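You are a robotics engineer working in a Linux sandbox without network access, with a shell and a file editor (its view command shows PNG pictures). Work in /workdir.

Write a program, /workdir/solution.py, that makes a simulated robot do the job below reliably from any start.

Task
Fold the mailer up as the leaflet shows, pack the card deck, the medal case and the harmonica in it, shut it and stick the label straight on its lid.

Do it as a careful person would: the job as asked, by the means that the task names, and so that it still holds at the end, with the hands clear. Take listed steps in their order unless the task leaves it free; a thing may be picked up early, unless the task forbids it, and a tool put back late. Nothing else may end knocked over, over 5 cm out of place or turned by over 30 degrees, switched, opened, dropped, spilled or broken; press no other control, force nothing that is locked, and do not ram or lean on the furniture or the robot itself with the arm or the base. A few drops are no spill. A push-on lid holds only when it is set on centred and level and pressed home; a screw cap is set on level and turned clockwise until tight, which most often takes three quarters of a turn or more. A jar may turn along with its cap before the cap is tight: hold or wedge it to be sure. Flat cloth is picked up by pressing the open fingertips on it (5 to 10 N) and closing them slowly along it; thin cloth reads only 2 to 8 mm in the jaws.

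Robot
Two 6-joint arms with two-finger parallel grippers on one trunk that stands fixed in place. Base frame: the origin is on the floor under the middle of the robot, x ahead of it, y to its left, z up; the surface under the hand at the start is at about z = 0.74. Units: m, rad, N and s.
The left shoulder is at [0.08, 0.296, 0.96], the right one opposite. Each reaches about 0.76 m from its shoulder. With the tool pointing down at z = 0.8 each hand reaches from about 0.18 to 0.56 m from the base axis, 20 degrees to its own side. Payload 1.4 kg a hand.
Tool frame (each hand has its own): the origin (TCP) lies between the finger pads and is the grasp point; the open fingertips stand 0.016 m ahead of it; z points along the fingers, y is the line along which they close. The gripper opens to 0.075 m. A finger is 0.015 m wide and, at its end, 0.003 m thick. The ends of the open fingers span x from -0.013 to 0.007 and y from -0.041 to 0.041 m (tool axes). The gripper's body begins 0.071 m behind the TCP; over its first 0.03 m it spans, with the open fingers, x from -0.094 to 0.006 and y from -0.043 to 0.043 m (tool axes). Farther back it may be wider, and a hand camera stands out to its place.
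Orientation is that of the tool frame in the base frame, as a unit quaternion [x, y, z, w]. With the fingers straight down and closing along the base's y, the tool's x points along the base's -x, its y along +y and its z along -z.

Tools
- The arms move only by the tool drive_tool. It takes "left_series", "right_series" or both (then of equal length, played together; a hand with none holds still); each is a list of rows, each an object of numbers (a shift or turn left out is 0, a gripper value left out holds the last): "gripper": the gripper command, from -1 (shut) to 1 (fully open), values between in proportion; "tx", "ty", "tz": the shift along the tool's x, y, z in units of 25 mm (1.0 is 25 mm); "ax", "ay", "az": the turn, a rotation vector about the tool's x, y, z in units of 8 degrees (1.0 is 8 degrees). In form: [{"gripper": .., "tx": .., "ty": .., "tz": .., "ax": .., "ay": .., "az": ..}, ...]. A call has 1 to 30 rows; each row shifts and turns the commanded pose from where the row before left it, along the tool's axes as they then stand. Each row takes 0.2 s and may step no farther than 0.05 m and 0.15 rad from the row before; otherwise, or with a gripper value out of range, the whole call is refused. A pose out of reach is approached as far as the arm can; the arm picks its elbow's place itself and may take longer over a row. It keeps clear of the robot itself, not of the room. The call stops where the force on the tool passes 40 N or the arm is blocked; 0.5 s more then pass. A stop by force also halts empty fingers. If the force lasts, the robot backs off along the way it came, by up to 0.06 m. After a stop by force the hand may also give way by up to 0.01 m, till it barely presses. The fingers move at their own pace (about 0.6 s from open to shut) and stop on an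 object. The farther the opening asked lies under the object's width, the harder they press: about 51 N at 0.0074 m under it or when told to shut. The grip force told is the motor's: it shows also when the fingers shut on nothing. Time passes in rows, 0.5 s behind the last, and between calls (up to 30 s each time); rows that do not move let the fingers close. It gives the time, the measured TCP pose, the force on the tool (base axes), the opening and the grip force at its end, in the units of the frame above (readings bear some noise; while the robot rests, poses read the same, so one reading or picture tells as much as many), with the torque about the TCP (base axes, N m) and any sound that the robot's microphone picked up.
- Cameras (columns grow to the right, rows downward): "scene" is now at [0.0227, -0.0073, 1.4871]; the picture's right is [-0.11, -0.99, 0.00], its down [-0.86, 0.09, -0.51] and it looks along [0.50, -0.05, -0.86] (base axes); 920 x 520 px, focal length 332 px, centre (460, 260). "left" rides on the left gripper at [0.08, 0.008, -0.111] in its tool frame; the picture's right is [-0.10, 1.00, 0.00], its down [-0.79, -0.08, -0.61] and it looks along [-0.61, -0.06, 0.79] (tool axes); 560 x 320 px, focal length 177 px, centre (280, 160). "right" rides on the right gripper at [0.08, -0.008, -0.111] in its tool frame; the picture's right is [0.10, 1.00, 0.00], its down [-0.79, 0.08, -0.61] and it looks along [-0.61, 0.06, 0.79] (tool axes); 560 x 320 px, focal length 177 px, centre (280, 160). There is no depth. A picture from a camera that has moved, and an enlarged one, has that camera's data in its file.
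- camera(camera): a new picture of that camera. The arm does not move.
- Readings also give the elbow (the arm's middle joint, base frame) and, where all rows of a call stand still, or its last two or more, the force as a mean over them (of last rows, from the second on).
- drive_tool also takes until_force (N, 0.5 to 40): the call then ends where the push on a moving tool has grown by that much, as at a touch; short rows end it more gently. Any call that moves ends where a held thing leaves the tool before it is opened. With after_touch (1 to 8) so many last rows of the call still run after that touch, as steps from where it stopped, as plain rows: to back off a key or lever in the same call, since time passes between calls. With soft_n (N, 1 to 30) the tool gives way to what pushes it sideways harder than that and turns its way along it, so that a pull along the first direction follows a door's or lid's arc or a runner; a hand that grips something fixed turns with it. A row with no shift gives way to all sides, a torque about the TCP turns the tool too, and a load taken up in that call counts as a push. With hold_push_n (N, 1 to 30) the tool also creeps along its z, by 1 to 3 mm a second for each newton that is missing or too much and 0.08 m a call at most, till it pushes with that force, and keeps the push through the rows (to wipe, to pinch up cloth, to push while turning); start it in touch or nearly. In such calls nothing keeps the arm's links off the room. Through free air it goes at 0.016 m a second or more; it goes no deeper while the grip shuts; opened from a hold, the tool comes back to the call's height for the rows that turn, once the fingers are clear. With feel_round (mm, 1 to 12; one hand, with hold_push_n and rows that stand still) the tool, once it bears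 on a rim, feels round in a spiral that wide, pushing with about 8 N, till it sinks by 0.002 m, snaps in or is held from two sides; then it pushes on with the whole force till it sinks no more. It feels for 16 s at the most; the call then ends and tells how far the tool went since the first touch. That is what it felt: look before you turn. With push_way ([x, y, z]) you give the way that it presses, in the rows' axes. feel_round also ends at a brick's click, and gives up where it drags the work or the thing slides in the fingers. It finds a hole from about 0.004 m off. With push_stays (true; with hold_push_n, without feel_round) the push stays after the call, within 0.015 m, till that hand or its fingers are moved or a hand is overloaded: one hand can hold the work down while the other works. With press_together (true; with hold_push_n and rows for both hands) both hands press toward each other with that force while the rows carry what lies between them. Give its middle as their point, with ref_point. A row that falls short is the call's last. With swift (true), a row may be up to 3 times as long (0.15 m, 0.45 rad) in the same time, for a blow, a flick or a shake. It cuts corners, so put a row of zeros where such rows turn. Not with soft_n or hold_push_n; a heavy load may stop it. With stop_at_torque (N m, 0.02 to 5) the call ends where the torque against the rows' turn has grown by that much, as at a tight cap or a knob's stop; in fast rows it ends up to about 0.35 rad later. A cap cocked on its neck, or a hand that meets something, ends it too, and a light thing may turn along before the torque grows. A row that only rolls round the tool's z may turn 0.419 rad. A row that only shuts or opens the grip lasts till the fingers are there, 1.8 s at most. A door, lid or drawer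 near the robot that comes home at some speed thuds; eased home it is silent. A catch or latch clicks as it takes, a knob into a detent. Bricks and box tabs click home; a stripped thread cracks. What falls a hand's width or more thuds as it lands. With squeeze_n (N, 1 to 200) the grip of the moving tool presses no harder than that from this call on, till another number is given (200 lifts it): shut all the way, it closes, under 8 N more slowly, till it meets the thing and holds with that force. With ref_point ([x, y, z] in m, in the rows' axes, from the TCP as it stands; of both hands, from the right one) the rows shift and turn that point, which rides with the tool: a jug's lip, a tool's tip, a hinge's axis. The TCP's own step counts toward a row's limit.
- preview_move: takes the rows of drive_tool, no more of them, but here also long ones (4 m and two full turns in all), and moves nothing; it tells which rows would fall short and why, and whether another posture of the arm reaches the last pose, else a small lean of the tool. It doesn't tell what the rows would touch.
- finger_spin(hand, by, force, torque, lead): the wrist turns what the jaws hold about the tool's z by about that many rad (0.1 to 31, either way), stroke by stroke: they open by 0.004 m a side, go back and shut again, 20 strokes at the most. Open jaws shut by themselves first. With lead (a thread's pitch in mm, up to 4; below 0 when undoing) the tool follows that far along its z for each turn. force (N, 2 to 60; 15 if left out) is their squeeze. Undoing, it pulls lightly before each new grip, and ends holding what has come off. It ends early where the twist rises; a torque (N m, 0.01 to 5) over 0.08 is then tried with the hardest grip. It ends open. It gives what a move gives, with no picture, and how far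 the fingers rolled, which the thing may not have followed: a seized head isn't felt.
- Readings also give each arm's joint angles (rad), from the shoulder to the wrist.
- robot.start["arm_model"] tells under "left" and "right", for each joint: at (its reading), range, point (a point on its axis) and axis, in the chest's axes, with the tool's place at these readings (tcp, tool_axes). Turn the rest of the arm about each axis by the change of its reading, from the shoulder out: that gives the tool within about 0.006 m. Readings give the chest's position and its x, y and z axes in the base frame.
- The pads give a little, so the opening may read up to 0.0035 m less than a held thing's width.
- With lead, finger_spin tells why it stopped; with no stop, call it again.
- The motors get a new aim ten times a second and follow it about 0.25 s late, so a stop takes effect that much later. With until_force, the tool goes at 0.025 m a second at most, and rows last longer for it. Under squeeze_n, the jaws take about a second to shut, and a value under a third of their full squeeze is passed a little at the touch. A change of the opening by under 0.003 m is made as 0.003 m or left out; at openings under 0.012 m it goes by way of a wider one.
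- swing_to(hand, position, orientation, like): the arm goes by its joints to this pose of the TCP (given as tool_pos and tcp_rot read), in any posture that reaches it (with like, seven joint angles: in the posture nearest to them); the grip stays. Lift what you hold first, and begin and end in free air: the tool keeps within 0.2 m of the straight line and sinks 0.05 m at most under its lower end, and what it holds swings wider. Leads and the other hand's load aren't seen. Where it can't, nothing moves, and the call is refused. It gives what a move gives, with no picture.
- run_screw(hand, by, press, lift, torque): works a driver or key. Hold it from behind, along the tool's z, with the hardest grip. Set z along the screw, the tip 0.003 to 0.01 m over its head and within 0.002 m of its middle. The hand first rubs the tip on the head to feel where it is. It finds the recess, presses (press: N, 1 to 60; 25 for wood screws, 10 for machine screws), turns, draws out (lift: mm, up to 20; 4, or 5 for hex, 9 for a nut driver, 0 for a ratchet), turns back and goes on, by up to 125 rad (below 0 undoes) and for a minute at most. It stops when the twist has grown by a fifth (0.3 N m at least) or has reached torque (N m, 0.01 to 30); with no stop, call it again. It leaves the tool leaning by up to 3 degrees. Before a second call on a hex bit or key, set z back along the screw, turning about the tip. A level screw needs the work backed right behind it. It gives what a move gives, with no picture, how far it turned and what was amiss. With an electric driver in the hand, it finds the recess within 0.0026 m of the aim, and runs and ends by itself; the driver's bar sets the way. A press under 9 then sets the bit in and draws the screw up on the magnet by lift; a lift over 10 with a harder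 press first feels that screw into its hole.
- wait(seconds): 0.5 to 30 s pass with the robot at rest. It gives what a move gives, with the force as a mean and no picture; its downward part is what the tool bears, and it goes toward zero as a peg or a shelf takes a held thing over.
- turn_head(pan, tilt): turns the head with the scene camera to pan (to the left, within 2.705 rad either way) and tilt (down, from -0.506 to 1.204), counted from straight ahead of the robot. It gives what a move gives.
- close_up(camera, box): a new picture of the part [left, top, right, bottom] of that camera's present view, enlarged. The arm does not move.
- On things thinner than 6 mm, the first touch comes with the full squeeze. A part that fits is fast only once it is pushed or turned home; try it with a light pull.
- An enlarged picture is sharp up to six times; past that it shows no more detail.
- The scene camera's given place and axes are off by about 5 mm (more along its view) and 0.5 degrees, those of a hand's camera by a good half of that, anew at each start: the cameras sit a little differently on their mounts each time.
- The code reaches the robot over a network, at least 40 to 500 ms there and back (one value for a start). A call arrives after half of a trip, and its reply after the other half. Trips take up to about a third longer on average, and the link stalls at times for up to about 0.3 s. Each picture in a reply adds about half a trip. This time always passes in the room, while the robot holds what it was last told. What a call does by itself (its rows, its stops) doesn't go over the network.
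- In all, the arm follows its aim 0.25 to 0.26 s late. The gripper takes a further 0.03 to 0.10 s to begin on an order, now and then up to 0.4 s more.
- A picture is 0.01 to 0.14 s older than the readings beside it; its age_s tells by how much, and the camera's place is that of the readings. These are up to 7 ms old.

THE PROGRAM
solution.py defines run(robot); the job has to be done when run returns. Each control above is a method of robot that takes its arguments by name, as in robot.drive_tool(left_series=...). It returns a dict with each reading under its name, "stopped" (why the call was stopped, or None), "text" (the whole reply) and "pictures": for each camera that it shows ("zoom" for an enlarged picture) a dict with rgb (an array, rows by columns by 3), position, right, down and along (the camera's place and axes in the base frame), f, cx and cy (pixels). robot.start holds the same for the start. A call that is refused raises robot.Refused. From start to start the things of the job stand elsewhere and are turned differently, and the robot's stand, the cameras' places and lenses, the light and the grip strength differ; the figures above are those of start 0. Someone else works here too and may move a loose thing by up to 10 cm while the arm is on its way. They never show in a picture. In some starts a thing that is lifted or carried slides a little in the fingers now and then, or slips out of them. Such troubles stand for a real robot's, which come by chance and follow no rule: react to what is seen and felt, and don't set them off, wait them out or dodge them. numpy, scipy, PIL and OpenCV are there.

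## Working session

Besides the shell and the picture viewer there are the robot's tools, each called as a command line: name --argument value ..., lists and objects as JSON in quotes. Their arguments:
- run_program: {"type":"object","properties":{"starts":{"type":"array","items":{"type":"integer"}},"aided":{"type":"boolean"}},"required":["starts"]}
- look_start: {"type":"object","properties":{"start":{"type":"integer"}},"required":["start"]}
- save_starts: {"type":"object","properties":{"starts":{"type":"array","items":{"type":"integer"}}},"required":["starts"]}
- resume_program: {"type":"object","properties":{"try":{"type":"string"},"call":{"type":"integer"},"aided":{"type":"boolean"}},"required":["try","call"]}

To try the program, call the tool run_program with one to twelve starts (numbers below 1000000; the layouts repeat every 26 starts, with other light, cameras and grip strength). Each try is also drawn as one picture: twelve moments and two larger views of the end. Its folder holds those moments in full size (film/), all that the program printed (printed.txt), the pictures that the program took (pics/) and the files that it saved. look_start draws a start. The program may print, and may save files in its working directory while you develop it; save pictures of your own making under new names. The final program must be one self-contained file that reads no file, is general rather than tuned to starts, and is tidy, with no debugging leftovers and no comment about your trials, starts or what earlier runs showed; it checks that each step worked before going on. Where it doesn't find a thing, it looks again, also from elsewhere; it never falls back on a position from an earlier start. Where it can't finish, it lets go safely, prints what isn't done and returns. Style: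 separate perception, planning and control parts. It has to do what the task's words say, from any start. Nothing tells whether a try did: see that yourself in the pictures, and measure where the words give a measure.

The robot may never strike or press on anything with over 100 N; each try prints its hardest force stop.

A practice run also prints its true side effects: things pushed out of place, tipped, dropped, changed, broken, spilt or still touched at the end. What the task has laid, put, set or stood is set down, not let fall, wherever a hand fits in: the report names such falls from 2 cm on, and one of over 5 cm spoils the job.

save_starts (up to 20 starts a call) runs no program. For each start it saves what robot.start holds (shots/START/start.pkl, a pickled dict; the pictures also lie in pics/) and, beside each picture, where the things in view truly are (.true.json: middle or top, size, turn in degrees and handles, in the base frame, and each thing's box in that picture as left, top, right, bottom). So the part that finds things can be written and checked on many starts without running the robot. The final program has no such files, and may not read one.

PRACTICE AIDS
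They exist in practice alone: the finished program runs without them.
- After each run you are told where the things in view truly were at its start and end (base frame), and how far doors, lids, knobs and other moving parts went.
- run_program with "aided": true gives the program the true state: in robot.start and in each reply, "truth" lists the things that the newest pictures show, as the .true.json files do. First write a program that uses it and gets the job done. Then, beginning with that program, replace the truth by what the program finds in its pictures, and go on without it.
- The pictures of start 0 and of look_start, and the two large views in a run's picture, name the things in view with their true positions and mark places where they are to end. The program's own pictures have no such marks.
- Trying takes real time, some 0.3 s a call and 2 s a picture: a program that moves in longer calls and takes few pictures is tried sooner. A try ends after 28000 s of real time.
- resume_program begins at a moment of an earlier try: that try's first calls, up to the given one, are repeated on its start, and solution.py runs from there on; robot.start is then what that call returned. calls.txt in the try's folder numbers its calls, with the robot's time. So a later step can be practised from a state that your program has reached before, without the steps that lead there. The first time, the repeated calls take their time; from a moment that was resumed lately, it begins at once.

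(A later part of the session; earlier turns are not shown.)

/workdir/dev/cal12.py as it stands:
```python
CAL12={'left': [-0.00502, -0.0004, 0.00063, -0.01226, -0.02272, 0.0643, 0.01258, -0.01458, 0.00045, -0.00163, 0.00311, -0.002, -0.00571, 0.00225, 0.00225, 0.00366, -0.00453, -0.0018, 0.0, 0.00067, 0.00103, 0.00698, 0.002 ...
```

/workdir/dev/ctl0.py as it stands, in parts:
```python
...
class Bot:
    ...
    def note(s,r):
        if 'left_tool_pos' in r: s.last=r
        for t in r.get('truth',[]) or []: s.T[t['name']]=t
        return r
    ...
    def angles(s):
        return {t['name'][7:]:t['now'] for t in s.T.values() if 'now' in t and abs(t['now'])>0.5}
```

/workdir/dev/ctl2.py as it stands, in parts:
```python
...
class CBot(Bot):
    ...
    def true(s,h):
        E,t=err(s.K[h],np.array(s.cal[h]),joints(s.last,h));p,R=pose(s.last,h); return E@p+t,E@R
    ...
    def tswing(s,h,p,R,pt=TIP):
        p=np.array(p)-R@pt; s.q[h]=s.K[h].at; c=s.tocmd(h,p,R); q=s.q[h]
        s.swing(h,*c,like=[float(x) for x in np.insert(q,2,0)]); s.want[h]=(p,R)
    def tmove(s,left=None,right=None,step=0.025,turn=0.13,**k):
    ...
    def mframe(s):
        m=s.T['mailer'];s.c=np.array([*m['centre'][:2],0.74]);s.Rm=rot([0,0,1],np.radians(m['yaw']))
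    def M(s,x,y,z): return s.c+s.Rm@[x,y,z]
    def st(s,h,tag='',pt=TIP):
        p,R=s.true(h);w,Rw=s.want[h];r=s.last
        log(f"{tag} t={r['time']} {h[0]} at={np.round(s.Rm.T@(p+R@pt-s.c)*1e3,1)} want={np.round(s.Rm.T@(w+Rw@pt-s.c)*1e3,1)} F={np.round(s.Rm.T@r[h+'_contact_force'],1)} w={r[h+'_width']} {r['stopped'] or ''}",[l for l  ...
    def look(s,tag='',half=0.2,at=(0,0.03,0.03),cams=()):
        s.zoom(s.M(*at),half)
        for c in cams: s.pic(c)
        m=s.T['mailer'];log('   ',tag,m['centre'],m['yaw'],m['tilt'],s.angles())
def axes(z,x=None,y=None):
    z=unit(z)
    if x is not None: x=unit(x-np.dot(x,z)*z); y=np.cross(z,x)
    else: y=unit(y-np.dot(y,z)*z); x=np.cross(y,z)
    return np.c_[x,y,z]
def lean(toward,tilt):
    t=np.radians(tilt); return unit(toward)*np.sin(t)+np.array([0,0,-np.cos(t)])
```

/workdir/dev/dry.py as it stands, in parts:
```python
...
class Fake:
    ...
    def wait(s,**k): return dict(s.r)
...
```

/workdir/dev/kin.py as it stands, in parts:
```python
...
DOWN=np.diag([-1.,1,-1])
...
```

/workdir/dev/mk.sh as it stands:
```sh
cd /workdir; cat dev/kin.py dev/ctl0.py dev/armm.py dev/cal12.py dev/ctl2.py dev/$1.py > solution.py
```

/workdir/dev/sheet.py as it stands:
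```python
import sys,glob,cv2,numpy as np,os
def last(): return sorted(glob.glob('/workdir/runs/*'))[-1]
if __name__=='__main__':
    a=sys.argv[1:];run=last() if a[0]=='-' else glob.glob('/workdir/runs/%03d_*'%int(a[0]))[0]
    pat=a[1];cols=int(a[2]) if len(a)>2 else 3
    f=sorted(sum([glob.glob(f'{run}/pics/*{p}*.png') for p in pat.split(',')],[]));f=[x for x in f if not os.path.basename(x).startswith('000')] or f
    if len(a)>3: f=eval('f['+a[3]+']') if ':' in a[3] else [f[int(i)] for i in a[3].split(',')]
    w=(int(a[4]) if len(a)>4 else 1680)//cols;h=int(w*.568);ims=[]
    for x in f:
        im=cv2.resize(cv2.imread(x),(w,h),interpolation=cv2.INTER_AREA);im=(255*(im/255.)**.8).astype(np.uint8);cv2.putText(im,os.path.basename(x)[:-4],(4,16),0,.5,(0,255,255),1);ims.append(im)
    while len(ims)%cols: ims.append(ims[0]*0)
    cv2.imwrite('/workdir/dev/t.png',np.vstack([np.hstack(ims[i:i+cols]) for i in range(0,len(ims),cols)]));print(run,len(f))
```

View /workdir/start0/pics/000_scene.png

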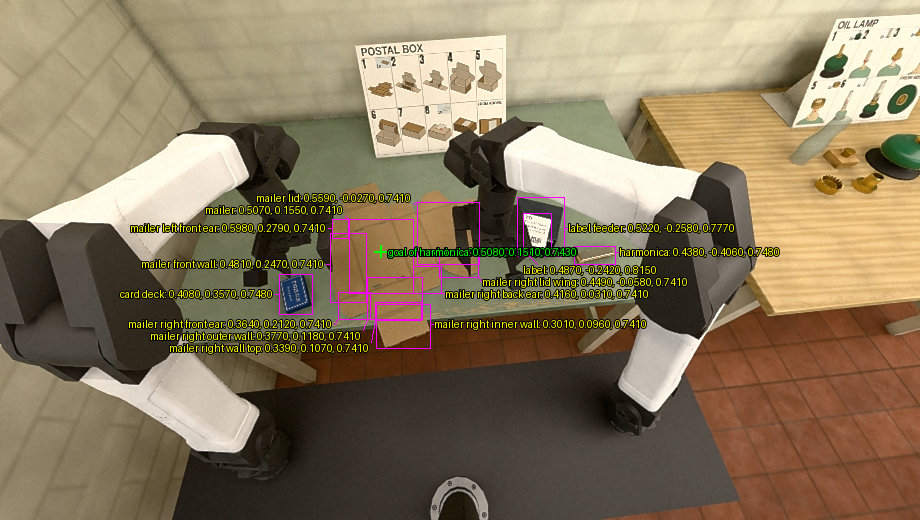

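```bash
cd /workdir; ls pics | head -30; ls runs/003_start1/pics | head -40; ls runs/004_start1/pics | head -20; python3 - <<'E'
import json
d=json.load(open('shots/0/pics/000_scene.true.json'))
print(d.keys())
for t in d['things']: print(t)
E
```

```text
000_left.json
000_left.png
000_right.json
000_right.png
000_scene.json
000_scene.png
003_scene.json
003_scene.png
004_zoom.json
004_zoom.png
005_zoom.json
005_zoom.png
006_zoom.json
006_zoom.png
007_zoom.json
007_zoom.png
008_zoom.json
008_zoom.png
009_zoom.json
009_zoom.png
010_zoom.json
010_zoom.png
000_left.json
000_left.png
000_right.json
000_right.png
000_scene.json
000_scene.png
029_scene.json
029_scene.png
032_zoom.json
032_zoom.png
035_zoom.json
035_zoom.png
038_zoom.json
038_zoom.png
041_zoom.json
041_zoom.png
042_right.json
042_right.png
dict_keys(['time_s', 'things'])
{'name': 'mailer', 'centre': [0.507, 0.155, 0.741], 'size': [0.196, 0.118, 0.003], 'yaw': -164.0, 'tilt': 0, 'foot_top_z': [0.74, 0.743], 'box': [349, 219, 413, 293]}
{'name': 'card deck', 'centre': [0.408, 0.357, 0.748], 'size': [0.088, 0.056, 0.017], 'yaw': -161.0, 'tilt': 0, 'foot_top_z': [0.74, 0.757], 'box': [279, 274, 312, 314]}
{'name': 'mailer inside', 'top': [0.508, 0.151, 0.743], 'size': [0.152, 0.091], 'yaw': -164.0}
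{'name': 'medal case', 'centre': [0.61, 0.402, 0.748], 'size': [0.08, 0.05, 0.017], 'yaw': -10.0, 'tilt': 0, 'foot_top_z': [0.74, 0.757]}
{'name': 'harmonica', 'centre': [0.438, -0.406, 0.748], 'size': [0.102, 0.027, 0.017], 'yaw': -82.0, 'tilt': 0, 'foot_top_z': [0.74, 0.757], 'box': [574, 246, 615, 264]}
{'name': 'label', 'centre': [0.487, -0.242, 0.815], 'size': [0.07, 0.09, 0.0], 'yaw': -114.0, 'tilt': 0, 'foot_top_z': [0.814, 0.816], 'box': [523, 213, 551, 249]}
{'name': 'mailer right front ear', 'centre': [0.364, 0.212, 0.741], 'handles': [[0.345, 0.203, 0.741]], 'moves': 'turns', 'axis': [-0.28, 0.96, 0.0], 'pivot': [0.389, 0.221, 0.741], 'now': -0.0, 'shut_open': [90.0, 0.0], 'box': [338, 292, 370, 319]}
{'name': 'mailer right outer wall', 'centre': [0.377, 0.118, 0.741], 'moves': 'turns', 'axis': [-0.28, 0.96, 0.0], 'pivot': [0.412, 0.128, 0.741], 'now': -0.0, 'shut_open': [90.0, 0.0], 'box': [367, 277, 422, 319]}
{'name': 'mailer front wall', 'centre': [0.481, 0.247, 0.741], 'moves': 'turns', 'axis': [0.96, 0.28, 0.0], 'pivot': [0.491, 0.212, 0.741], 'now': 0.0, 'shut_open': [90.0, 0.0], 'box': [330, 233, 366, 302]}
{'name': 'mailer right wall top', 'centre': [0.339, 0.107, 0.741], 'moves': 'turns', 'axis': [-0.28, 0.96, 0.0], 'pivot': [0.342, 0.108, 0.741], 'now': 0.0, 'shut_open': [90.0, 0.0], 'box': [375, 302, 421, 320]}
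{'name': 'mailer right lid wing', 'centre': [0.449, -0.058, 0.741], 'handles': [[0.425, -0.077, 0.741]], 'moves': 'turns', 'axis': [-0.28, 0.96, 0.0], 'pivot': [0.475, -0.049, 0.741], 'now': 0.0, 'shut_open': [90.0, 0.0], 'box': [439, 250, 478, 277]}
{'name': 'mailer right inner wall', 'centre': [0.301, 0.096, 0.741], 'handles': [[0.274, 0.088, 0.741]], 'moves': 'turns', 'axis': [-0.28, 0.96, 0.0], 'pivot': [0.336, 0.106, 0.741], 'now': -0.0, 'shut_open': [90.0, 0.0], 'box': [376, 304, 430, 348]}
{'name': 'mailer right back ear', 'centre': [0.416, 0.031, 0.741], 'handles': [[0.395, 0.029, 0.741]], 'moves': 'turns', 'axis': [-0.28, 0.96, 0.0], 'pivot': [0.442, 0.036, 0.741], 'now': 0.0, 'shut_open': [90.0, 0.0], 'box': [413, 266, 441, 293]}
{'name': 'label feeder', 'centre': [0.522, -0.258, 0.777], 'size': [0.12, 0.118, 0.075], 'yaw': -114.0, 'tilt': 0, 'foot_top_z': [0.74, 0.815], 'box': [517, 197, 564, 256]}
{'name': 'mailer left front ear', 'centre': [0.598, 0.279, 0.741], 'handles': [[0.618, 0.281, 0.741]], 'moves': 'turns', 'axis': [0.28, -0.96, 0.0], 'pivot': [0.571, 0.274, 0.741], 'now': -0.0, 'shut_open': [90.0, 0.0], 'box': [332, 219, 348, 238]}
{'name': 'mailer lid', 'centre': [0.559, -0.027, 0.741], 'moves': 'turns', 'axis': [-0.96, -0.28, 0.0], 'pivot': [0.543, 0.028, 0.741], 'now': -0.0, 'shut_open': [90.0, 0.0], 'box': [417, 202, 479, 264]}
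```

```bash
cd /workdir; python3 dev/sheet.py 3 zoom 3; ls start0/pics; cat start0/pics/000_scene.json
```

```text
/workdir/runs/003_start1 7
000_left.json
000_left.png
000_right.json
000_right.png
000_scene.json
000_scene.png
{"position": [0.0227, -0.0073, 1.4871], "right": [-0.1063, -0.9943, 0.0], "down": [-0.8567, 0.0916, -0.5076], "along": [0.5047, -0.054, -0.8616], "f": 331.6, "cx": 460.0, "cy": 260.0, "age_s": 0.022}
```

View /workdir/dev/t.png

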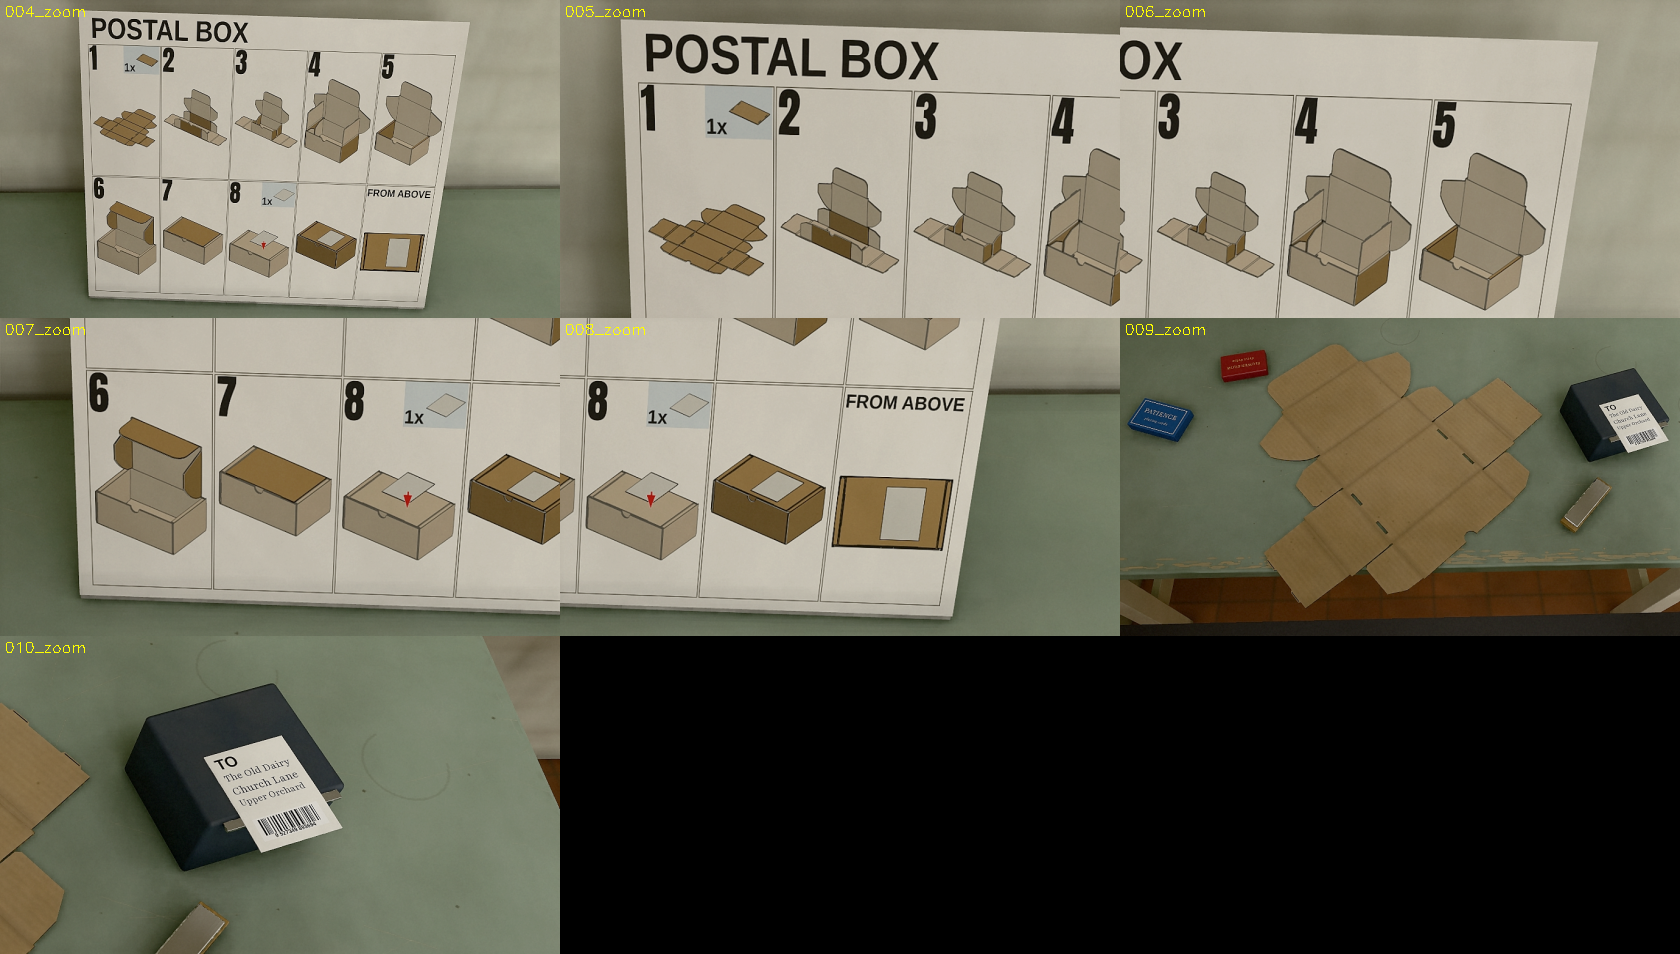

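```bash
cd /workdir; for r in 007 008 009 010 011 012; do echo == $r; sed -n '/^def run/,$p' runs/${r}_start12/solution.py | head -40 > /tmp/$r.txt; wc -l /tmp/$r.txt; done; grep -l "inner" runs/*/log.txt; cat /tmp/009.txt; cat runs/009_start12/log.txt | cut -c1-220
```

```text
== 007
18 /tmp/007.txt
== 008
19 /tmp/008.txt
== 009
24 /tmp/009.txt
== 010
25 /tmp/010.txt
== 011
25 /tmp/011.txt
== 012
25 /tmp/012.txt
runs/008_start12/log.txt
def run(robot):
    b=CBot(robot,CAL12);b.note(robot.start);b.mframe();M=b.M;Rm=b.Rm
    H,O='left','right'
    b.tswing(H,M(-.1,-.1,.15),DOWN)
    b.tswing(O,M(.15,0.03,.1),DOWN)
    b.t(O,M(.15,0.035,.015),g=-1);b.t(O,M(.15,0.035,-.04),step=.005);b.st(O,'hold')
    R=Rm@axes(lean([0,1,0],12),x=np.array([-1.,0,0]))
    sg=1 if R[2,1]<0 else -1
    pt=np.array([.001,sg*.0375,.016]);g=1
    X=-.05
    def arc(a,r): a=np.radians(a);return M(X,-.059-r*np.cos(a),r*np.sin(a))
    b.t(H,M(X,-.138,.02),R,g,pt)
    b.t(H,M(X,-.138,-.006),pt=pt,step=.005);b.st(H,'down',pt)
    b.t(H,M(X,-.114,-.006),pt=pt,step=.005);b.st(H,'push',pt)
    def path(a0,a1,r): return [(arc(a,r),None,None,pt) for a in np.linspace(a0,a1,int(abs(a1-a0)/6)+2)]
    for a in (15,30,45):
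        b.tmove(left=path(a-15,a,.055),step=.005);b.st(H,f'lift {a}',pt);b.look()
    prev=45
    for a in (60,90,110,130,150):
        b.tmove(left=path(prev,a,.055));b.st(H,f'fold {a}',pt);b.look()
        prev=a-55
        b.tmove(left=path(a,prev,.055));b.st(H,f'back',pt);b.look()
    robot.wait(seconds=20);b.look('20s')
    robot.wait(seconds=30);b.look('50s')
hold t=6.9 r at=[150.6  36.9  -1. ] want=[150.  35. -40.] F=[ 2.7 -7.  15.1] w=0.0  
down t=11.9 l at=[ -50.4 -137.2    0.3] want=[ -50. -138.   -6.] F=[-1.1 -0.7  5.7] w=0.0749  
push t=13.7 l at=[ -51.6 -135.4   -0.4] want=[ -50. -114.   -6.] F=[-1.7 -5.5  6.1] w=0.0749  
lift 15 t=15.4 l at=[ -50.9 -118.5   11.1] want=[ -50.  -112.1   14.2] F=[ 0.8 -0.  -0.8] w=0.0749  
     [0.411, 0.034, 0.742] -88.0 0 {'front wall': 1.1, 'right back ear': 0.6, 'right lid wing': 0.6}
lift 30 t=17.2 l at=[ -48.5 -111.    24.2] want=[ -50.  -106.6   27.5] F=[-0.4  0.5 -0.9] w=0.0749  
     [0.411, 0.034, 0.742] -88.0 0 {'front wall': 1.1, 'right back ear': 0.6, 'right lid wing': 0.6}
lift 45 t=19.0 l at=[ -49.3 -101.3   36.1] want=[-50.  -97.9  38.9] F=[ 0.1 -0.6 -1.5] w=0.0749  
     [0.411, 0.034, 0.742] -88.0 0 {'front wall': 1.1, 'right back ear': 0.6, 'right lid wing': 0.6}
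fold 60 t=20.9 l at=[-49.4 -88.6  46.2] want=[-50.  -86.5  47.6] F=[ 4.   2.4 -0.8] w=0.0749  
     [0.411, 0.034, 0.742] -88.0 0 {'front wall': 1.1, 'right back ear': 0.6, 'right lid wing': 0.6}
back t=24.2 l at=[ -49.7 -114.5    6.6] want=[ -50.  -113.8    4.8] F=[0.  0.1 1.2] w=0.0749  
     [0.411, 0.034, 0.742] -88.0 0 {'front wall': 1.1, 'right back ear': 0.6, 'right lid wing': 0.6}
fold 90 t=28.5 l at=[-48.6 -58.8  55.5] want=[-50. -59.  55.] F=[-1.4 -1.9  0.4] w=0.0749  
     [0.411, 0.034, 0.742] -88.0 0 {'front wall': 1.1, 'right back ear': 0.6, 'right lid wing': 0.6}
back t=31.9 l at=[ -49.  -105.7   30.9] want=[ -50.  -104.1   31.5] F=[-1.   1.1  2.5] w=0.0749  
     [0.411, 0.034, 0.742] -88.0 0 {'front wall': 1.1, 'right back ear': 0.6, 'right lid wing': 0.6}
fold 110 t=35.7 l at=[-49.6 -41.9  51.9] want=[-50.  -40.2  51.7] F=[-3.2 -4.2  0. ] w=0.0749  
     [0.411, 0.034, 0.742] -88.0 0 {'front wall': 1.1, 'right back ear': 0.6, 'right lid wing': 0.6}
back t=38.9 l at=[-49.8 -92.9  43.8] want=[-50.  -90.5  45.1] F=[ 2.6  3.  -0.3] w=0.0749  
     [0.411, 0.034, 0.742] -88.0 0 {'front wall': 1.1, 'right back ear': 0.6, 'right lid wing': 0.6}
fold 130 t=42.7 l at=[-51.1 -25.2  43.7] want=[-50.  -23.6  42.1] F=[-1.3 -2.   0.4] w=0.0749  
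     [0.411, 0.034, 0.742] -88.0 0 {'front wall': 1.1, 'right back ear': 0.6, 'right lid wing': 0.6}
back t=45.9 l at=[-50.2 -74.5  50.9] want=[-50.  -73.2  53.1] F=[ 3.6  3.5 -1.9] w=0.0749  
     [0.411, 0.034, 0.742] -88.0 0 {'front wall': 1.1, 'right back ear': 0.6, 'right lid wing': 0.6}
fold 150 t=49.7 l at=[-50.5 -13.2  27.8] want=[-50.  -11.4  27.5] F=[-2.3 -2.4  0.5] w=0.0749  
     [0.411, 0.034, 0.742] -88.0 0 {'front wall': 1.1, 'right back ear': 0.6, 'right lid wing': 0.6}
back t=53.0 l at=[-48.8 -55.1  51.6] want=[-50.  -54.2  54.8] F=[2.9 2.6 0.2] w=0.0749  
     [0.411, 0.034, 0.742] -88.0 0 {'front wall': 1.1, 'right back ear': 0.6, 'right lid wing': 0.6}
    20s [0.411, 0.034, 0.742] -88.0 0 {'front wall': 1.1, 'right back ear': 0.6, 'right lid wing': 0.6}
    50s [0.411, 0.034, 0.742] -88.0 0 {'front wall': 1.1, 'right back ear': 0.6, 'right lid wing': 0.6}
```

View /workdir/shots/12/pics/000_scene.png

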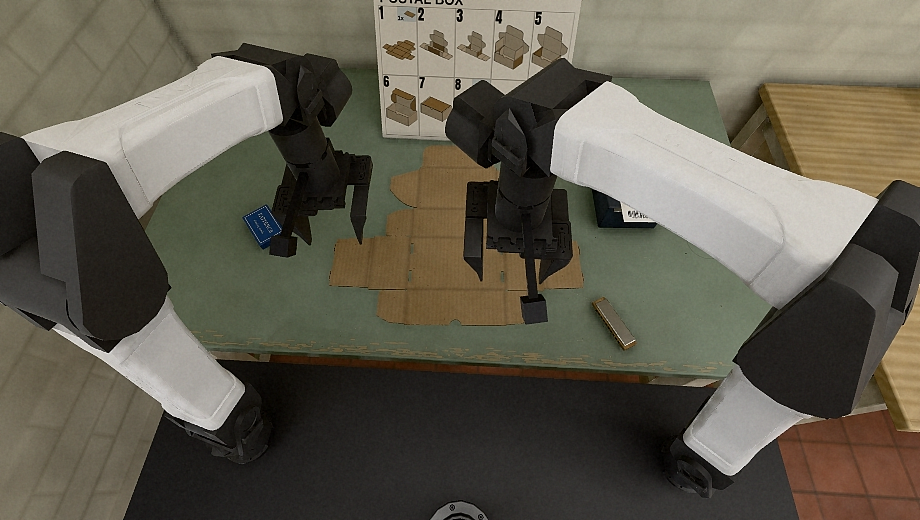

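```bash
cd /workdir; cat /tmp/008.txt; cut -c1-200 runs/008_start12/log.txt; python3 dev/sheet.py 8 zoom,left,right 4
```

```text
def run(robot):
    b=CBot(robot,CAL12);b.note(robot.start);b.mframe();M=b.M;Rm=b.Rm
    H,O='left','right'
    b.tswing(H,M(-.25,0,.15),DOWN)
    b.tswing(O,M(.03,0,.1),DOWN)
    b.t(O,M(.03,0,.015),g=-1);b.t(O,M(.03,0,-.04),step=.005);b.st(O,'hold')
    for tilt in (3,15,28):
        b.mframe()
        R=Rm@axes(lean([1,0,0],tilt),x=np.array([0,-1.,0]))
        sg=1 if R[2,1]<0 else -1
        pt=np.array([.001,sg*.0375,.016]);g=1
        if tilt==3: R=Rm@axes(lean([1,0,0],12),x=np.array([0,-1.,0]));pt[1]*=.4;g=-.2
        b.t(H,M(-.256,0,.02),R,g,pt)
        b.t(H,M(-.256,0,-.006),pt=pt,step=.005);b.st(H,'down',pt)
        b.t(H,M(-.228,0,-.006),pt=pt,step=.005);b.st(H,'push',pt)
        for z in (.003,.009,.016,.03):
            b.t(H,M(-.228+z*.2,0,z),pt=pt,step=.003);b.st(H,'lift',pt)
        b.look('',cams=[H])
        b.t(H,M(-.27,0,.04),pt=pt);b.look('released')
hold t=7.0 r at=[28.6  0.3 -0.7] want=[ 30.  -0. -40.] F=[ 3.1 -4.3 12.9] w=0.0  
down t=10.8 l at=[-258.     1.4   -3.7] want=[-256.    0.   -6.] F=[ 0.4 -3.5  2.9] w=0.0295  
push t=12.7 l at=[-245.5    2.    -3.6] want=[-228.   -0.   -6.] F=[-5.   1.   2.7] w=0.03  
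lift t=14.2 l at=[-246.     1.4   -0. ] want=[-227.4    0.     3. ] F=[-5.   2.1 -2.6] w=0.03  
lift t=15.5 l at=[-245.1    1.8    6.2] want=[-226.2    0.     9. ] F=[-5.1  1.2 -1.5] w=0.03  
lift t=16.8 l at=[-245.2    1.1   11.2] want=[-224.8   -0.    16. ] F=[-4.9 -0.5  0. ] w=0.03  
lift t=18.6 l at=[-241.7    1.6   27. ] want=[-222.    0.   30.] F=[-5.7  0.2 -1. ] w=0.03  
     [0.41, 0.033, 0.741] -87.0 0 {'left wall top': 7.2, 'left inner wall': 6.9, 'left outer wall': 4.9}
    released [0.41, 0.033, 0.741] -87.0 0 {}
down t=23.6 l at=[-257.5    2.    -3. ] want=[-256.    0.   -6.] F=[-0.2 -0.8  3.1] w=0.0746  
push t=25.5 l at=[-245.4    1.8   -3.3] want=[-228.   -0.   -6.] F=[-4.4  0.5  0.4] w=0.0749  
lift t=27.0 l at=[-245.8    0.9   -1.8] want=[-227.4    0.     3. ] F=[-3.5  0.4 -1.6] w=0.0749  
lift t=28.3 l at=[-245.7    0.8    5.2] want=[-226.2    0.     9. ] F=[-3.6  1.1 -0.4] w=0.0749  
lift t=29.6 l at=[-244.7    1.4   12.7] want=[-224.8   -0.    16. ] F=[-2.6  3.9 -2.2] w=0.0749  
lift t=31.4 l at=[-241.9    1.4   26.6] want=[-222.    0.   30.] F=[-4.8 -0.3 -0.8] w=0.0749  
     [0.41, 0.033, 0.741] -87.0 0 {'left wall top': 6.9, 'left inner wall': 6.6, 'left outer wall': 4.8}
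    released [0.41, 0.033, 0.741] -87.0 0 {}
down t=36.4 l at=[-256.5    0.3   -3.2] want=[-256.    0.   -6.] F=[-0.1  0.4  2.6] w=0.0744  
push t=38.3 l at=[-245.7    2.5   -3.4] want=[-228.   -0.   -6.] F=[-6.3  1.4  5.5] w=0.0746  
lift t=39.8 l at=[-245.3    2.1   -2.9] want=[-227.4    0.     3. ] F=[-4.5  2.4 -0.7] w=0.0749  
lift t=41.1 l at=[-245.5    2.3    2.2] want=[-226.2    0.     9. ] F=[-4.9  0.1 -1.2] w=0.0749  
lift t=42.5 l at=[-244.9    2.    10.2] want=[-224.8   -0.    16. ] F=[-4.1  0.2 -0.1] w=0.0749  
lift t=44.2 l at=[-227.3   -0.6   26.2] want=[-222.    0.   30.] F=[-0.9  0.5 -1.4] w=0.0746  
     [0.41, 0.033, 0.741] -87.0 0 {}
    released [0.41, 0.033, 0.741] -87.0 0 {}
/workdir/runs/008_start12 9
```

View /workdir/dev/t.png

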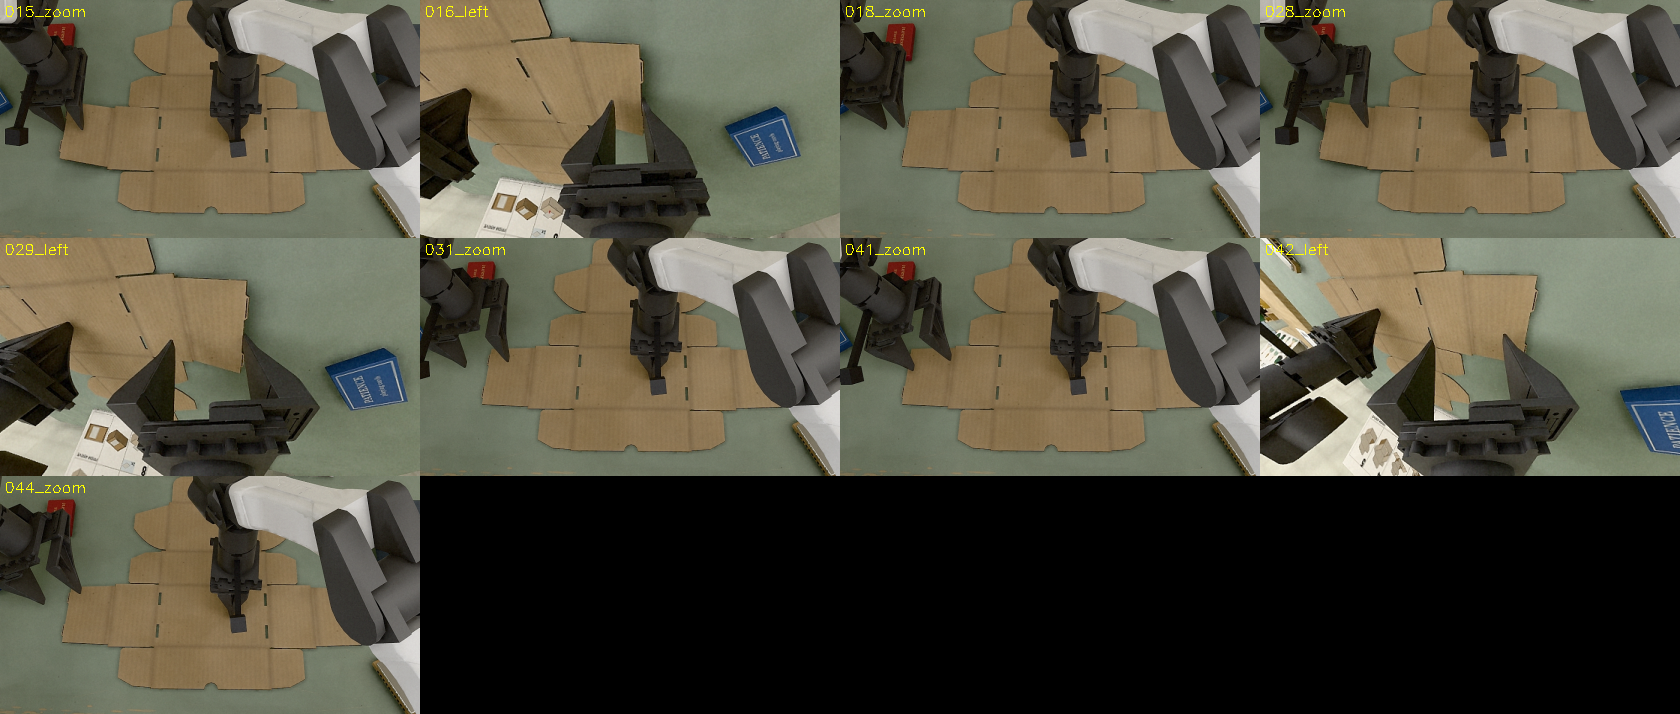

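```bash
cd /workdir; cat > dev/e3.py <<'E'
np.set_printoptions(suppress=True)
def run(robot):
    b=CBot(robot,CAL12);b.note(robot.start);b.mframe();M=b.M;Rm=b.Rm
    H,O='left','right'
    b.tswing(H,M(-.25,0,.15),DOWN)
    b.tswing(O,M(.08,0,.1),DOWN)
    b.t(O,M(.08,0,.015),g=-1);b.t(O,M(.08,0,-.04),step=.005);b.st(O,'hold')
    Rl=lambda t:Rm@axes(lean([1,0,0],t),x=np.array([0,-1.,0]))
    R=Rl(14);sg=1 if R[2,1]<0 else -1
    pt=np.array([.001,sg*.0375,.016]);g=1
    b.t(H,M(-.256,0,.02),R,g,pt)
    b.t(H,M(-.256,0,-.006),pt=pt,step=.005);b.st(H,'down',pt)
    b.t(H,M(-.228,0,-.006),pt=pt,step=.005);b.st(H,'push',pt)
    b.t(H,M(-.222,0,.03),pt=pt,step=.003);b.st(H,'lift',pt);b.look()
    def arc(a,r): a=np.radians(a);return M(-.098-r*np.cos(a),0,r*np.sin(a))
    def path(a0,a1,r0,r1=None):
        n=int(abs(a1-a0)/5)+2
        return [(arc(a,r),Rl(float(np.interp(a,[14,45,90,130],[14,35,10,-25]))),None,pt) for a,r in zip(np.linspace(a0,a1,n),np.linspace(r0,r1 or r0,n))]
    b.tmove(left=path(14,22,.127,.10));b.st(H,'in',pt);b.look(cams=[H])
    prev=22
    for a in (35,50,70,90,110,130):
        b.tmove(left=path(prev,a,.10));b.st(H,f'fold {a}',pt);b.look()
        prev=max(8,a-38)
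        b.tmove(left=path(a,prev,.10));b.st(H,f'back',pt);b.look()
    robot.wait(seconds=20);b.look('20s')
    robot.wait(seconds=30);b.look('50s')
E
sh dev/mk.sh e3; python3 dev/dry.py 12
```

```text
6 unreachable
UNREACH left [0.411 0.04  0.831] 0.0105 [0.66 1.2  0.57 1.54 1.8  0.66]
UNREACH left [0.411 0.033 0.823] 0.0843 [0.69 1.25 0.48 1.54 1.85 0.7 ]
UNREACH left [0.411 0.026 0.815] 0.0948 [0.72 1.28 0.48 1.5  1.9  0.74]
UNREACH left [0.411 0.026 0.815] 0.0948 [0.72 1.28 0.48 1.5  1.9  0.74]
UNREACH left [0.411 0.033 0.823] 0.0289 [0.69 1.39 0.22 1.54 1.86 0.71]
UNREACH left [0.411 0.04  0.831] 0.0126 [0.66 1.2  0.56 1.54 1.8  0.66]
```

run_program --starts '[12]' --aided true

```text
start 12: the program ran to its end; ended at 107 s after 40 calls; force stops 0; side effects: keepsake box is still touched; picture: runs/013_start12/film.png
truly, at the start (base frame, m): mailer middle [0.41, 0.033, 0.741], turned -87.0 degrees; card deck middle [0.47, 0.441, 0.748], turned -139.0 degrees; mailer inside top [0.414, 0.033, 0.743], turned -87.0 degrees; medal case middle [0.597, 0.334, 0.748], turned -174.0 degrees; harmonica middle [0.296, -0.266, 0.748], turned -151.0 degrees; label middle [0.524, -0.319, 0.815], turned -88.0 degrees; mailer left front ear middle [0.31, 0.15, 0.741], turned to -0.0 degrees (shut 90.0, open 0.0); mailer left wall top middle [0.402, 0.208, 0.741], turned to 0.0 degrees (shut 90.0, open 0.0); mailer left inner wall middle [0.4, 0.247, 0.741], turned to 0.0 degrees (shut 90.0, open 0.0); mailer left outer wall middle [0.403, 0.168, 0.741], turned to -0.0 degrees (shut 90.0, open 0.0); mailer right front ear middle [0.321, -0.093, 0.741], turned to -0.0 degrees (shut 90.0, open 0.0); mailer front wall middle [0.315, 0.029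, 0.741], turned to -0.0 degrees (shut 90.0, open 0.0); mailer left back ear middle [0.498, 0.159, 0.741], turned to 0.0 degrees (shut 90.0, open 0.0); mailer right outer wall middle [0.416, -0.102, 0.741], turned to -0.0 degrees (shut 90.0, open 0.0); mailer right wall top middle [0.418, -0.142, 0.741], turned to 0.0 degrees (shut 90.0, open 0.0); mailer back wall middle [0.505, 0.037, 0.741], turned to -0.0 degrees (shut 90.0, open 0.0)
truly, at the end (base frame, m): mailer middle [0.41, 0.033, 0.741], turned -87.0 degrees; card deck middle [0.47, 0.441, 0.748], turned -139.0 degrees; mailer inside top [0.414, 0.033, 0.743], turned -87.0 degrees; medal case middle [0.597, 0.334, 0.748], turned -174.0 degrees; harmonica middle [0.296, -0.266, 0.748], turned -151.0 degrees; label middle [0.524, -0.319, 0.815], turned -88.0 degrees; mailer right outer wall middle [0.416, -0.102, 0.741], turned to 0.0 degrees (shut 90.0, open 0.0); mailer right wall top middle [0.418, -0.142, 0.741], turned to -0.0 degrees (shut 90.0, open 0.0); mailer right back ear middle [0.51, -0.084, 0.741], turned to 0.0 degrees (shut 90.0, open 0.0); mailer right front ear middle [0.321, -0.093, 0.741], turned to 0.0 degrees (shut 90.0, open 0.0); mailer back wall middle [0.505, 0.038, 0.741], turned to 0.0 degrees (shut 90.0, open 0.0); mailer left outer wall middle [0.403, 0.168, 0.742], turned to 0.6 degrees (shut 90.0, open 0.0); mailer front wall middle [0.315, 0.029, 0.741], turned to 0.0 degrees (shut 90.0, open 0.0); mailer left inner wall middle [0.4, 0.233, 0.771], turned to 51.7 degrees (shut 90.0, open 0.0); mailer right inner wall middle [0.42, -0.181, 0.741], turned to 0.0 degrees (shut 90.0, open 0.0); mailer left wall top middle [0.402, 0.208, 0.742], turned to 0.4 degrees (shut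 90.0, open 0.0)
truly, parts that move: mailer left front ear turns from 90 (shut) to 0 (open) degrees: -0 at the start, -0 to -0 on the way, -0 at the end; mailer left wall top turns from 90 (shut) to 0 (open) degrees: 0 at the start, -0.2 to 14.4 on the way, 0.4 at the end; mailer left inner wall turns from 90 (shut) to 0 (open) degrees: 0 at the start, 0 to 99.1 on the way, 51.7 at the end; mailer left outer wall turns from 90 (shut) to 0 (open) degrees: -0 at the start, -0 to 4.1 on the way, 0.6 at the end; mailer right front ear turns from 90 (shut) to 0 (open) degrees: -0 at the start, -0 to -0 on the way, 0 at the end; mailer front wall turns from 90 (shut) to 0 (open) degrees: -0 at the start, -0 to -0 on the way, 0 at the end; mailer left back ear turns from 90 (shut) to 0 (open) degrees: 0 at the start, 0 to 0 on the way, -0 at the end; mailer right outer wall turns from 90 (shut) to 0 (open) degrees: -0 at the start, -0 to -0 on the way, 0 at the end
```

```bash
cd /workdir; cut -c1-200 $(ls -d runs/* | tail -1)/log.txt; python3 dev/sheet.py - zoom,left,right 4
```

```text
hold t=7.0 r at=[79.4  1.7  0.2] want=[ 80.  -0. -40.] F=[ 3.2 -3.9 14.4] w=0.0  
down t=10.9 l at=[-257.8    1.8   -0.6] want=[-256.    0.   -6.] F=[ 0.4 -0.2  4.4] w=0.0749  
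push t=12.9 l at=[-246.5    1.6   -0.5] want=[-228.   -0.   -6.] F=[-4.9 -1.2  0.7] w=0.0749  
lift t=16.3 l at=[-243.2    1.4   27.3] want=[-222.    0.   30.] F=[-4.9  0.4 -0.9] w=0.0749  
     [0.41, 0.033, 0.741] -87.0 0 {'left wall top': 6.7, 'left inner wall': 6.4, 'left outer wall': 4.1}
in t=17.9 l at=[-233.6    1.8   39. ] want=[-190.7    0.    37.5] F=[-8.6  5.1  1. ] w=0.0749  
     [0.41, 0.033, 0.741] -87.0 0 {'left wall top': 14.4, 'left inner wall': 17.5}
fold 35 t=20.0 l at=[-208.7    1.3   63. ] want=[-179.9    0.    57.4] F=[-6.1  0.8  6.8] w=0.0749  
     [0.41, 0.033, 0.741] -87.0 0 {'left wall top': 8.8, 'left inner wall': 52.7}
back t=22.5 l at=[-240.5    1.6   23. ] want=[-197.    -0.    13.9] F=[-8.8  0.6  3.6] w=0.0749  
     [0.41, 0.033, 0.741] -87.0 0 {'left inner wall': 19.8}
fold 50 t=25.6 l at=[-167.4   -0.    75.4] want=[-162.3    0.    76.6] F=[-1.   0.4 -0.3] w=0.0749  
     [0.41, 0.033, 0.741] -87.0 0 {'left wall top': 11.6, 'left inner wall': 83.8, 'left outer wall': 1.5}
back t=28.5 l at=[-169.2    0.5   68.6] want=[-195.8   -0.    20.8] F=[ 1.3 -4.7 22.6] w=0.0742  
     [0.41, 0.033, 0.741] -87.0 0 {'left inner wall': 99.1}
fold 70 t=32.3 l at=[-132.1   -1.    94.8] want=[-132.2    0.    94. ] F=[-0.8 -2.9 -0.4] w=0.0749  
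     [0.41, 0.033, 0.741] -87.0 0 {'left inner wall': 51.8, 'left outer wall': 0.7}
back t=35.2 l at=[-184.1   -0.1   54.7] want=[-182.8   -0.    53. ] F=[ 0.1 -0.2  1. ] w=0.0749  
     [0.41, 0.033, 0.741] -87.0 0 {'left inner wall': 51.8, 'left outer wall': 0.7}
fold 90 t=39.0 l at=[-98.3   0.  101.5] want=[-98.   0. 100.] F=[-1.8 -3.1 -0.2] w=0.0749  
     [0.41, 0.033, 0.741] -87.0 0 {'left inner wall': 51.8, 'left outer wall': 0.7}
back t=42.1 l at=[-158.5   -0.1   80.8] want=[-159.6   -0.    78.8] F=[ 0.2  4.  -0.6] w=0.0749  
     [0.41, 0.033, 0.741] -87.0 0 {'left inner wall': 51.8, 'left outer wall': 0.7}
fold 110 t=45.8 l at=[-72.6  -0.3  99.1] want=[-63.8  -0.   94. ] F=[-0.9 -0.8 -0.8] w=0.0749  
     [0.41, 0.033, 0.741] -87.0 0 {'left inner wall': 51.8, 'left outer wall': 0.7}
back t=48.7 l at=[-137.4   -0.5   92.1] want=[-128.9    0.    95.1] F=[0.5 1.2 1. ] w=0.0749  
     [0.41, 0.033, 0.741] -87.0 0 {'left inner wall': 51.8, 'left outer wall': 0.7}
UNREACH left [0.411 0.04  0.831] 0.0105 [0.66 1.2  0.57 1.54 1.8  0.66]
UNREACH left [0.411 0.033 0.823] 0.0843 [0.69 1.25 0.48 1.54 1.85 0.7 ]
UNREACH left [0.411 0.026 0.815] 0.0948 [0.72 1.28 0.48 1.5  1.9  0.74]
fold 130 t=51.9 l at=[-71.8  -0.2  97.9] want=[-33.7  -0.   76.6] F=[-0.7  0.8  0.5] w=0.0749  
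     [0.41, 0.033, 0.741] -87.0 0 {'left inner wall': 51.8, 'left outer wall': 0.7}
UNREACH left [0.411 0.026 0.815] 0.0948 [0.72 1.28 0.48 1.5  1.9  0.74]
UNREACH left [0.411 0.033 0.823] 0.0289 [0.69 1.39 0.22 1.54 1.86 0.71]
UNREACH left [0.411 0.04  0.831] 0.0126 [0.66 1.2  0.56 1.54 1.8  0.66]
back t=54.8 l at=[-137.    -1.3   94.9] want=[-94.5   0.   99.9] F=[ 1.7  5.9 -1.1] w=0.0749  
     [0.41, 0.033, 0.741] -87.0 0 {'left inner wall': 51.8, 'left outer wall': 0.7}
    20s [0.41, 0.033, 0.741] -87.0 0 {'left inner wall': 51.7, 'left outer wall': 0.6}
    50s [0.41, 0.033, 0.741] -87.0 0 {'left inner wall': 51.7, 'left outer wall': 0.6}
/workdir/runs/013_start12 17
```

View /workdir/dev/t.png

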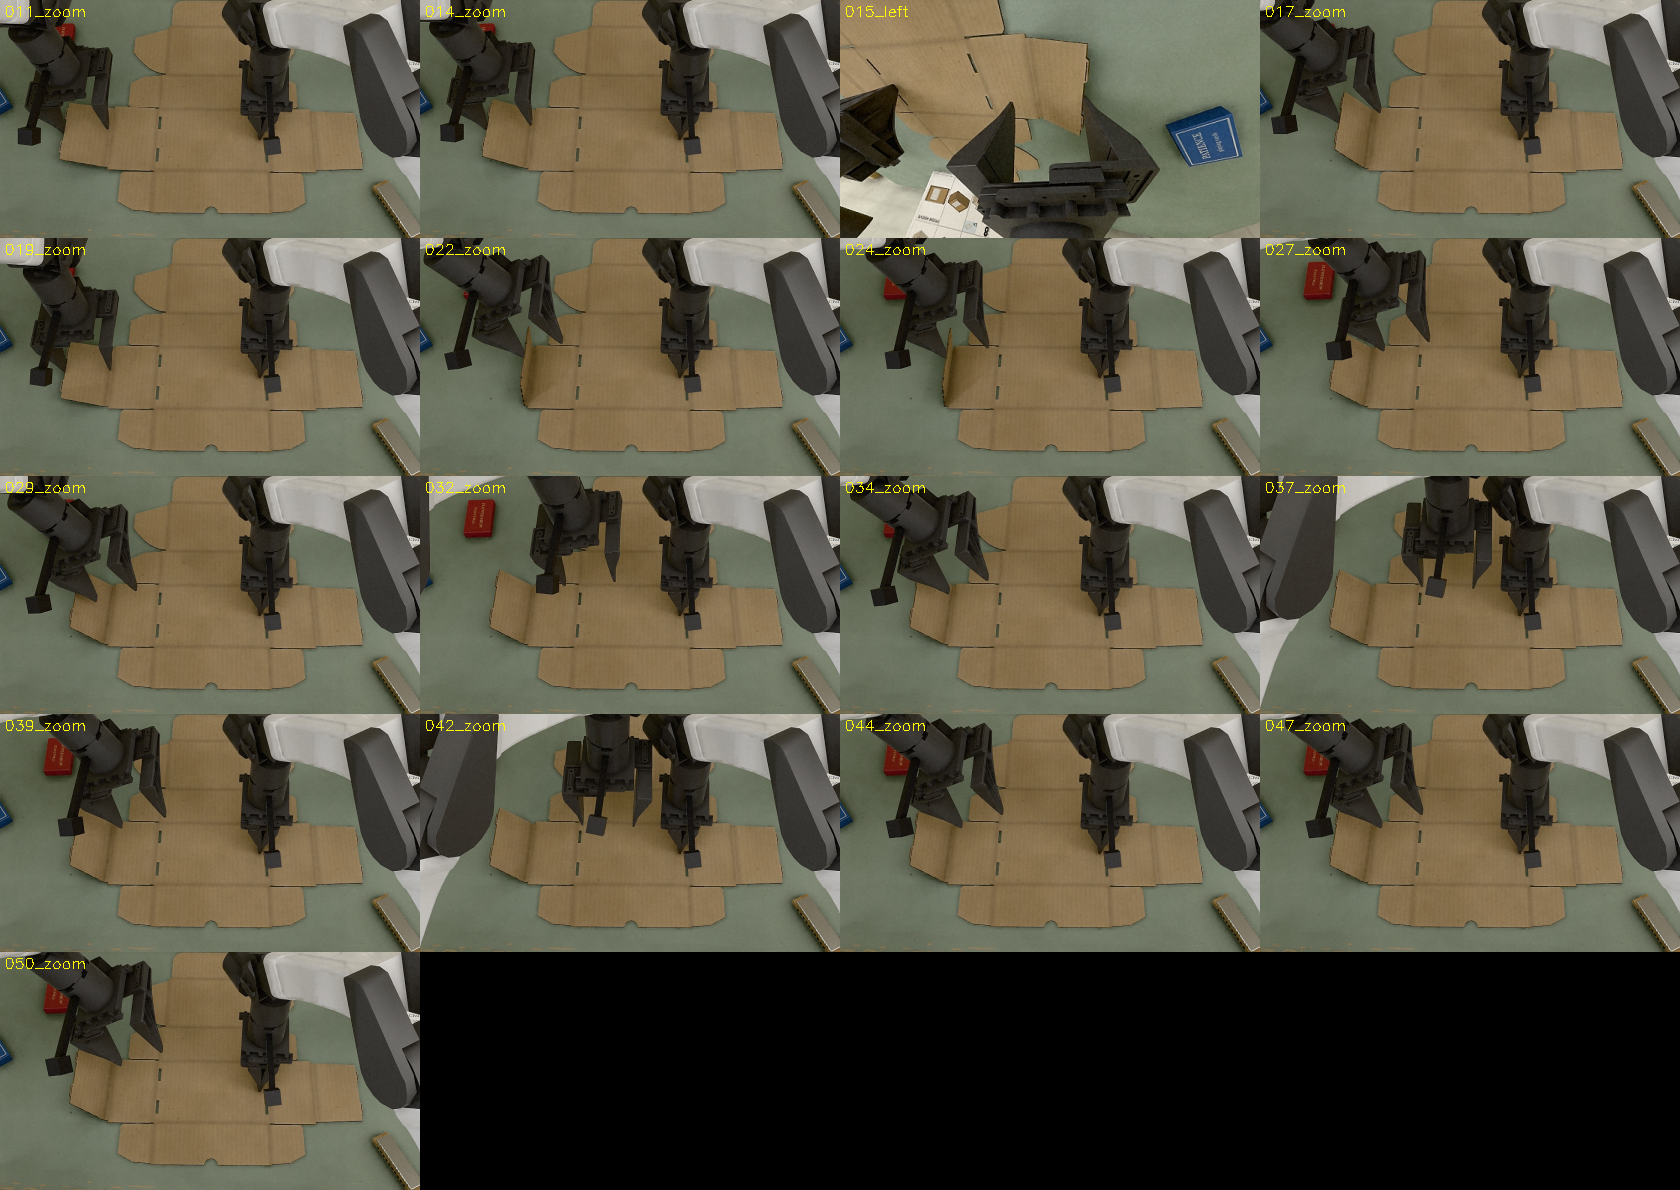

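```bash
cd /workdir; cat > dev/e3.py <<'E'
np.set_printoptions(suppress=True)
def run(robot):
    b=CBot(robot,CAL12);b.note(robot.start);b.mframe();M=b.M;Rm=b.Rm
    H,O='left','right'
    b.tswing(H,M(-.25,0,.15),DOWN)
    b.tswing(O,M(.02,0,.1),DOWN)
    b.t(O,M(.02,0,.015),g=-1);b.t(O,M(.02,0,-.04),step=.005);b.st(O,'hold')
    Rl=lambda t:Rm@axes(lean([1,0,0],t),x=np.array([0,-1.,0]))
    R=Rl(14);sg=1 if R[2,1]<0 else -1
    pt=np.array([.001,sg*.0375,.016]);g=1
    def arc(a,r): a=np.radians(a);return M(-.178-r*np.cos(a),0,.005+r*np.sin(a))
    def path(a0,a1,r0,r1=None):
        n=int(abs(a1-a0)/5)+2
        return [(arc(a,r),Rl(float(np.interp(a,[14,45,90,130],[14,30,10,-10]))),None,pt) for a,r in zip(np.linspace(a0,a1,n),np.linspace(r0,r1 or r0,n))]
    for x,z in ((-.212,.036),(-.203,.045),(-.195,.052)):
        b.t(H,M(-.256,0,.02),R,g,pt)
        b.t(H,M(-.256,0,-.006),pt=pt,step=.005)
        b.t(H,M(-.228,0,-.006),pt=pt,step=.005)
        b.t(H,M(-.222,0,.03),pt=pt,step=.003)
        b.t(H,M(x,0,z),pt=pt,step=.003);b.st(H,'lift',pt);b.look()
        b.t(H,M(-.265,0,z-.02),pt=pt,step=.005);b.look('rest')
        if b.angles().get('left inner wall',0)>12: break
    b.t(H,M(-.265,0,.003),pt=pt,step=.005)
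    b.tmove(left=path(0,12,.08,.055));prev=12
    for a in (50,70,90,110,130,150,170):
        b.tmove(left=path(prev,a,.052));b.st(H,f'fold {a}',pt);b.look()
        prev=max(5,a*.5-22)
        b.tmove(left=path(a,prev,.052));b.look('rest')
    robot.wait(seconds=30);b.look('30s')
E
sh dev/mk.sh e3; python3 dev/dry.py 12
```

```text
1 unreachable
UNREACH right [0.412 0.013 0.856] 0.0059 [0.64 1.2  0.44 1.54 1.53 0.65]
```

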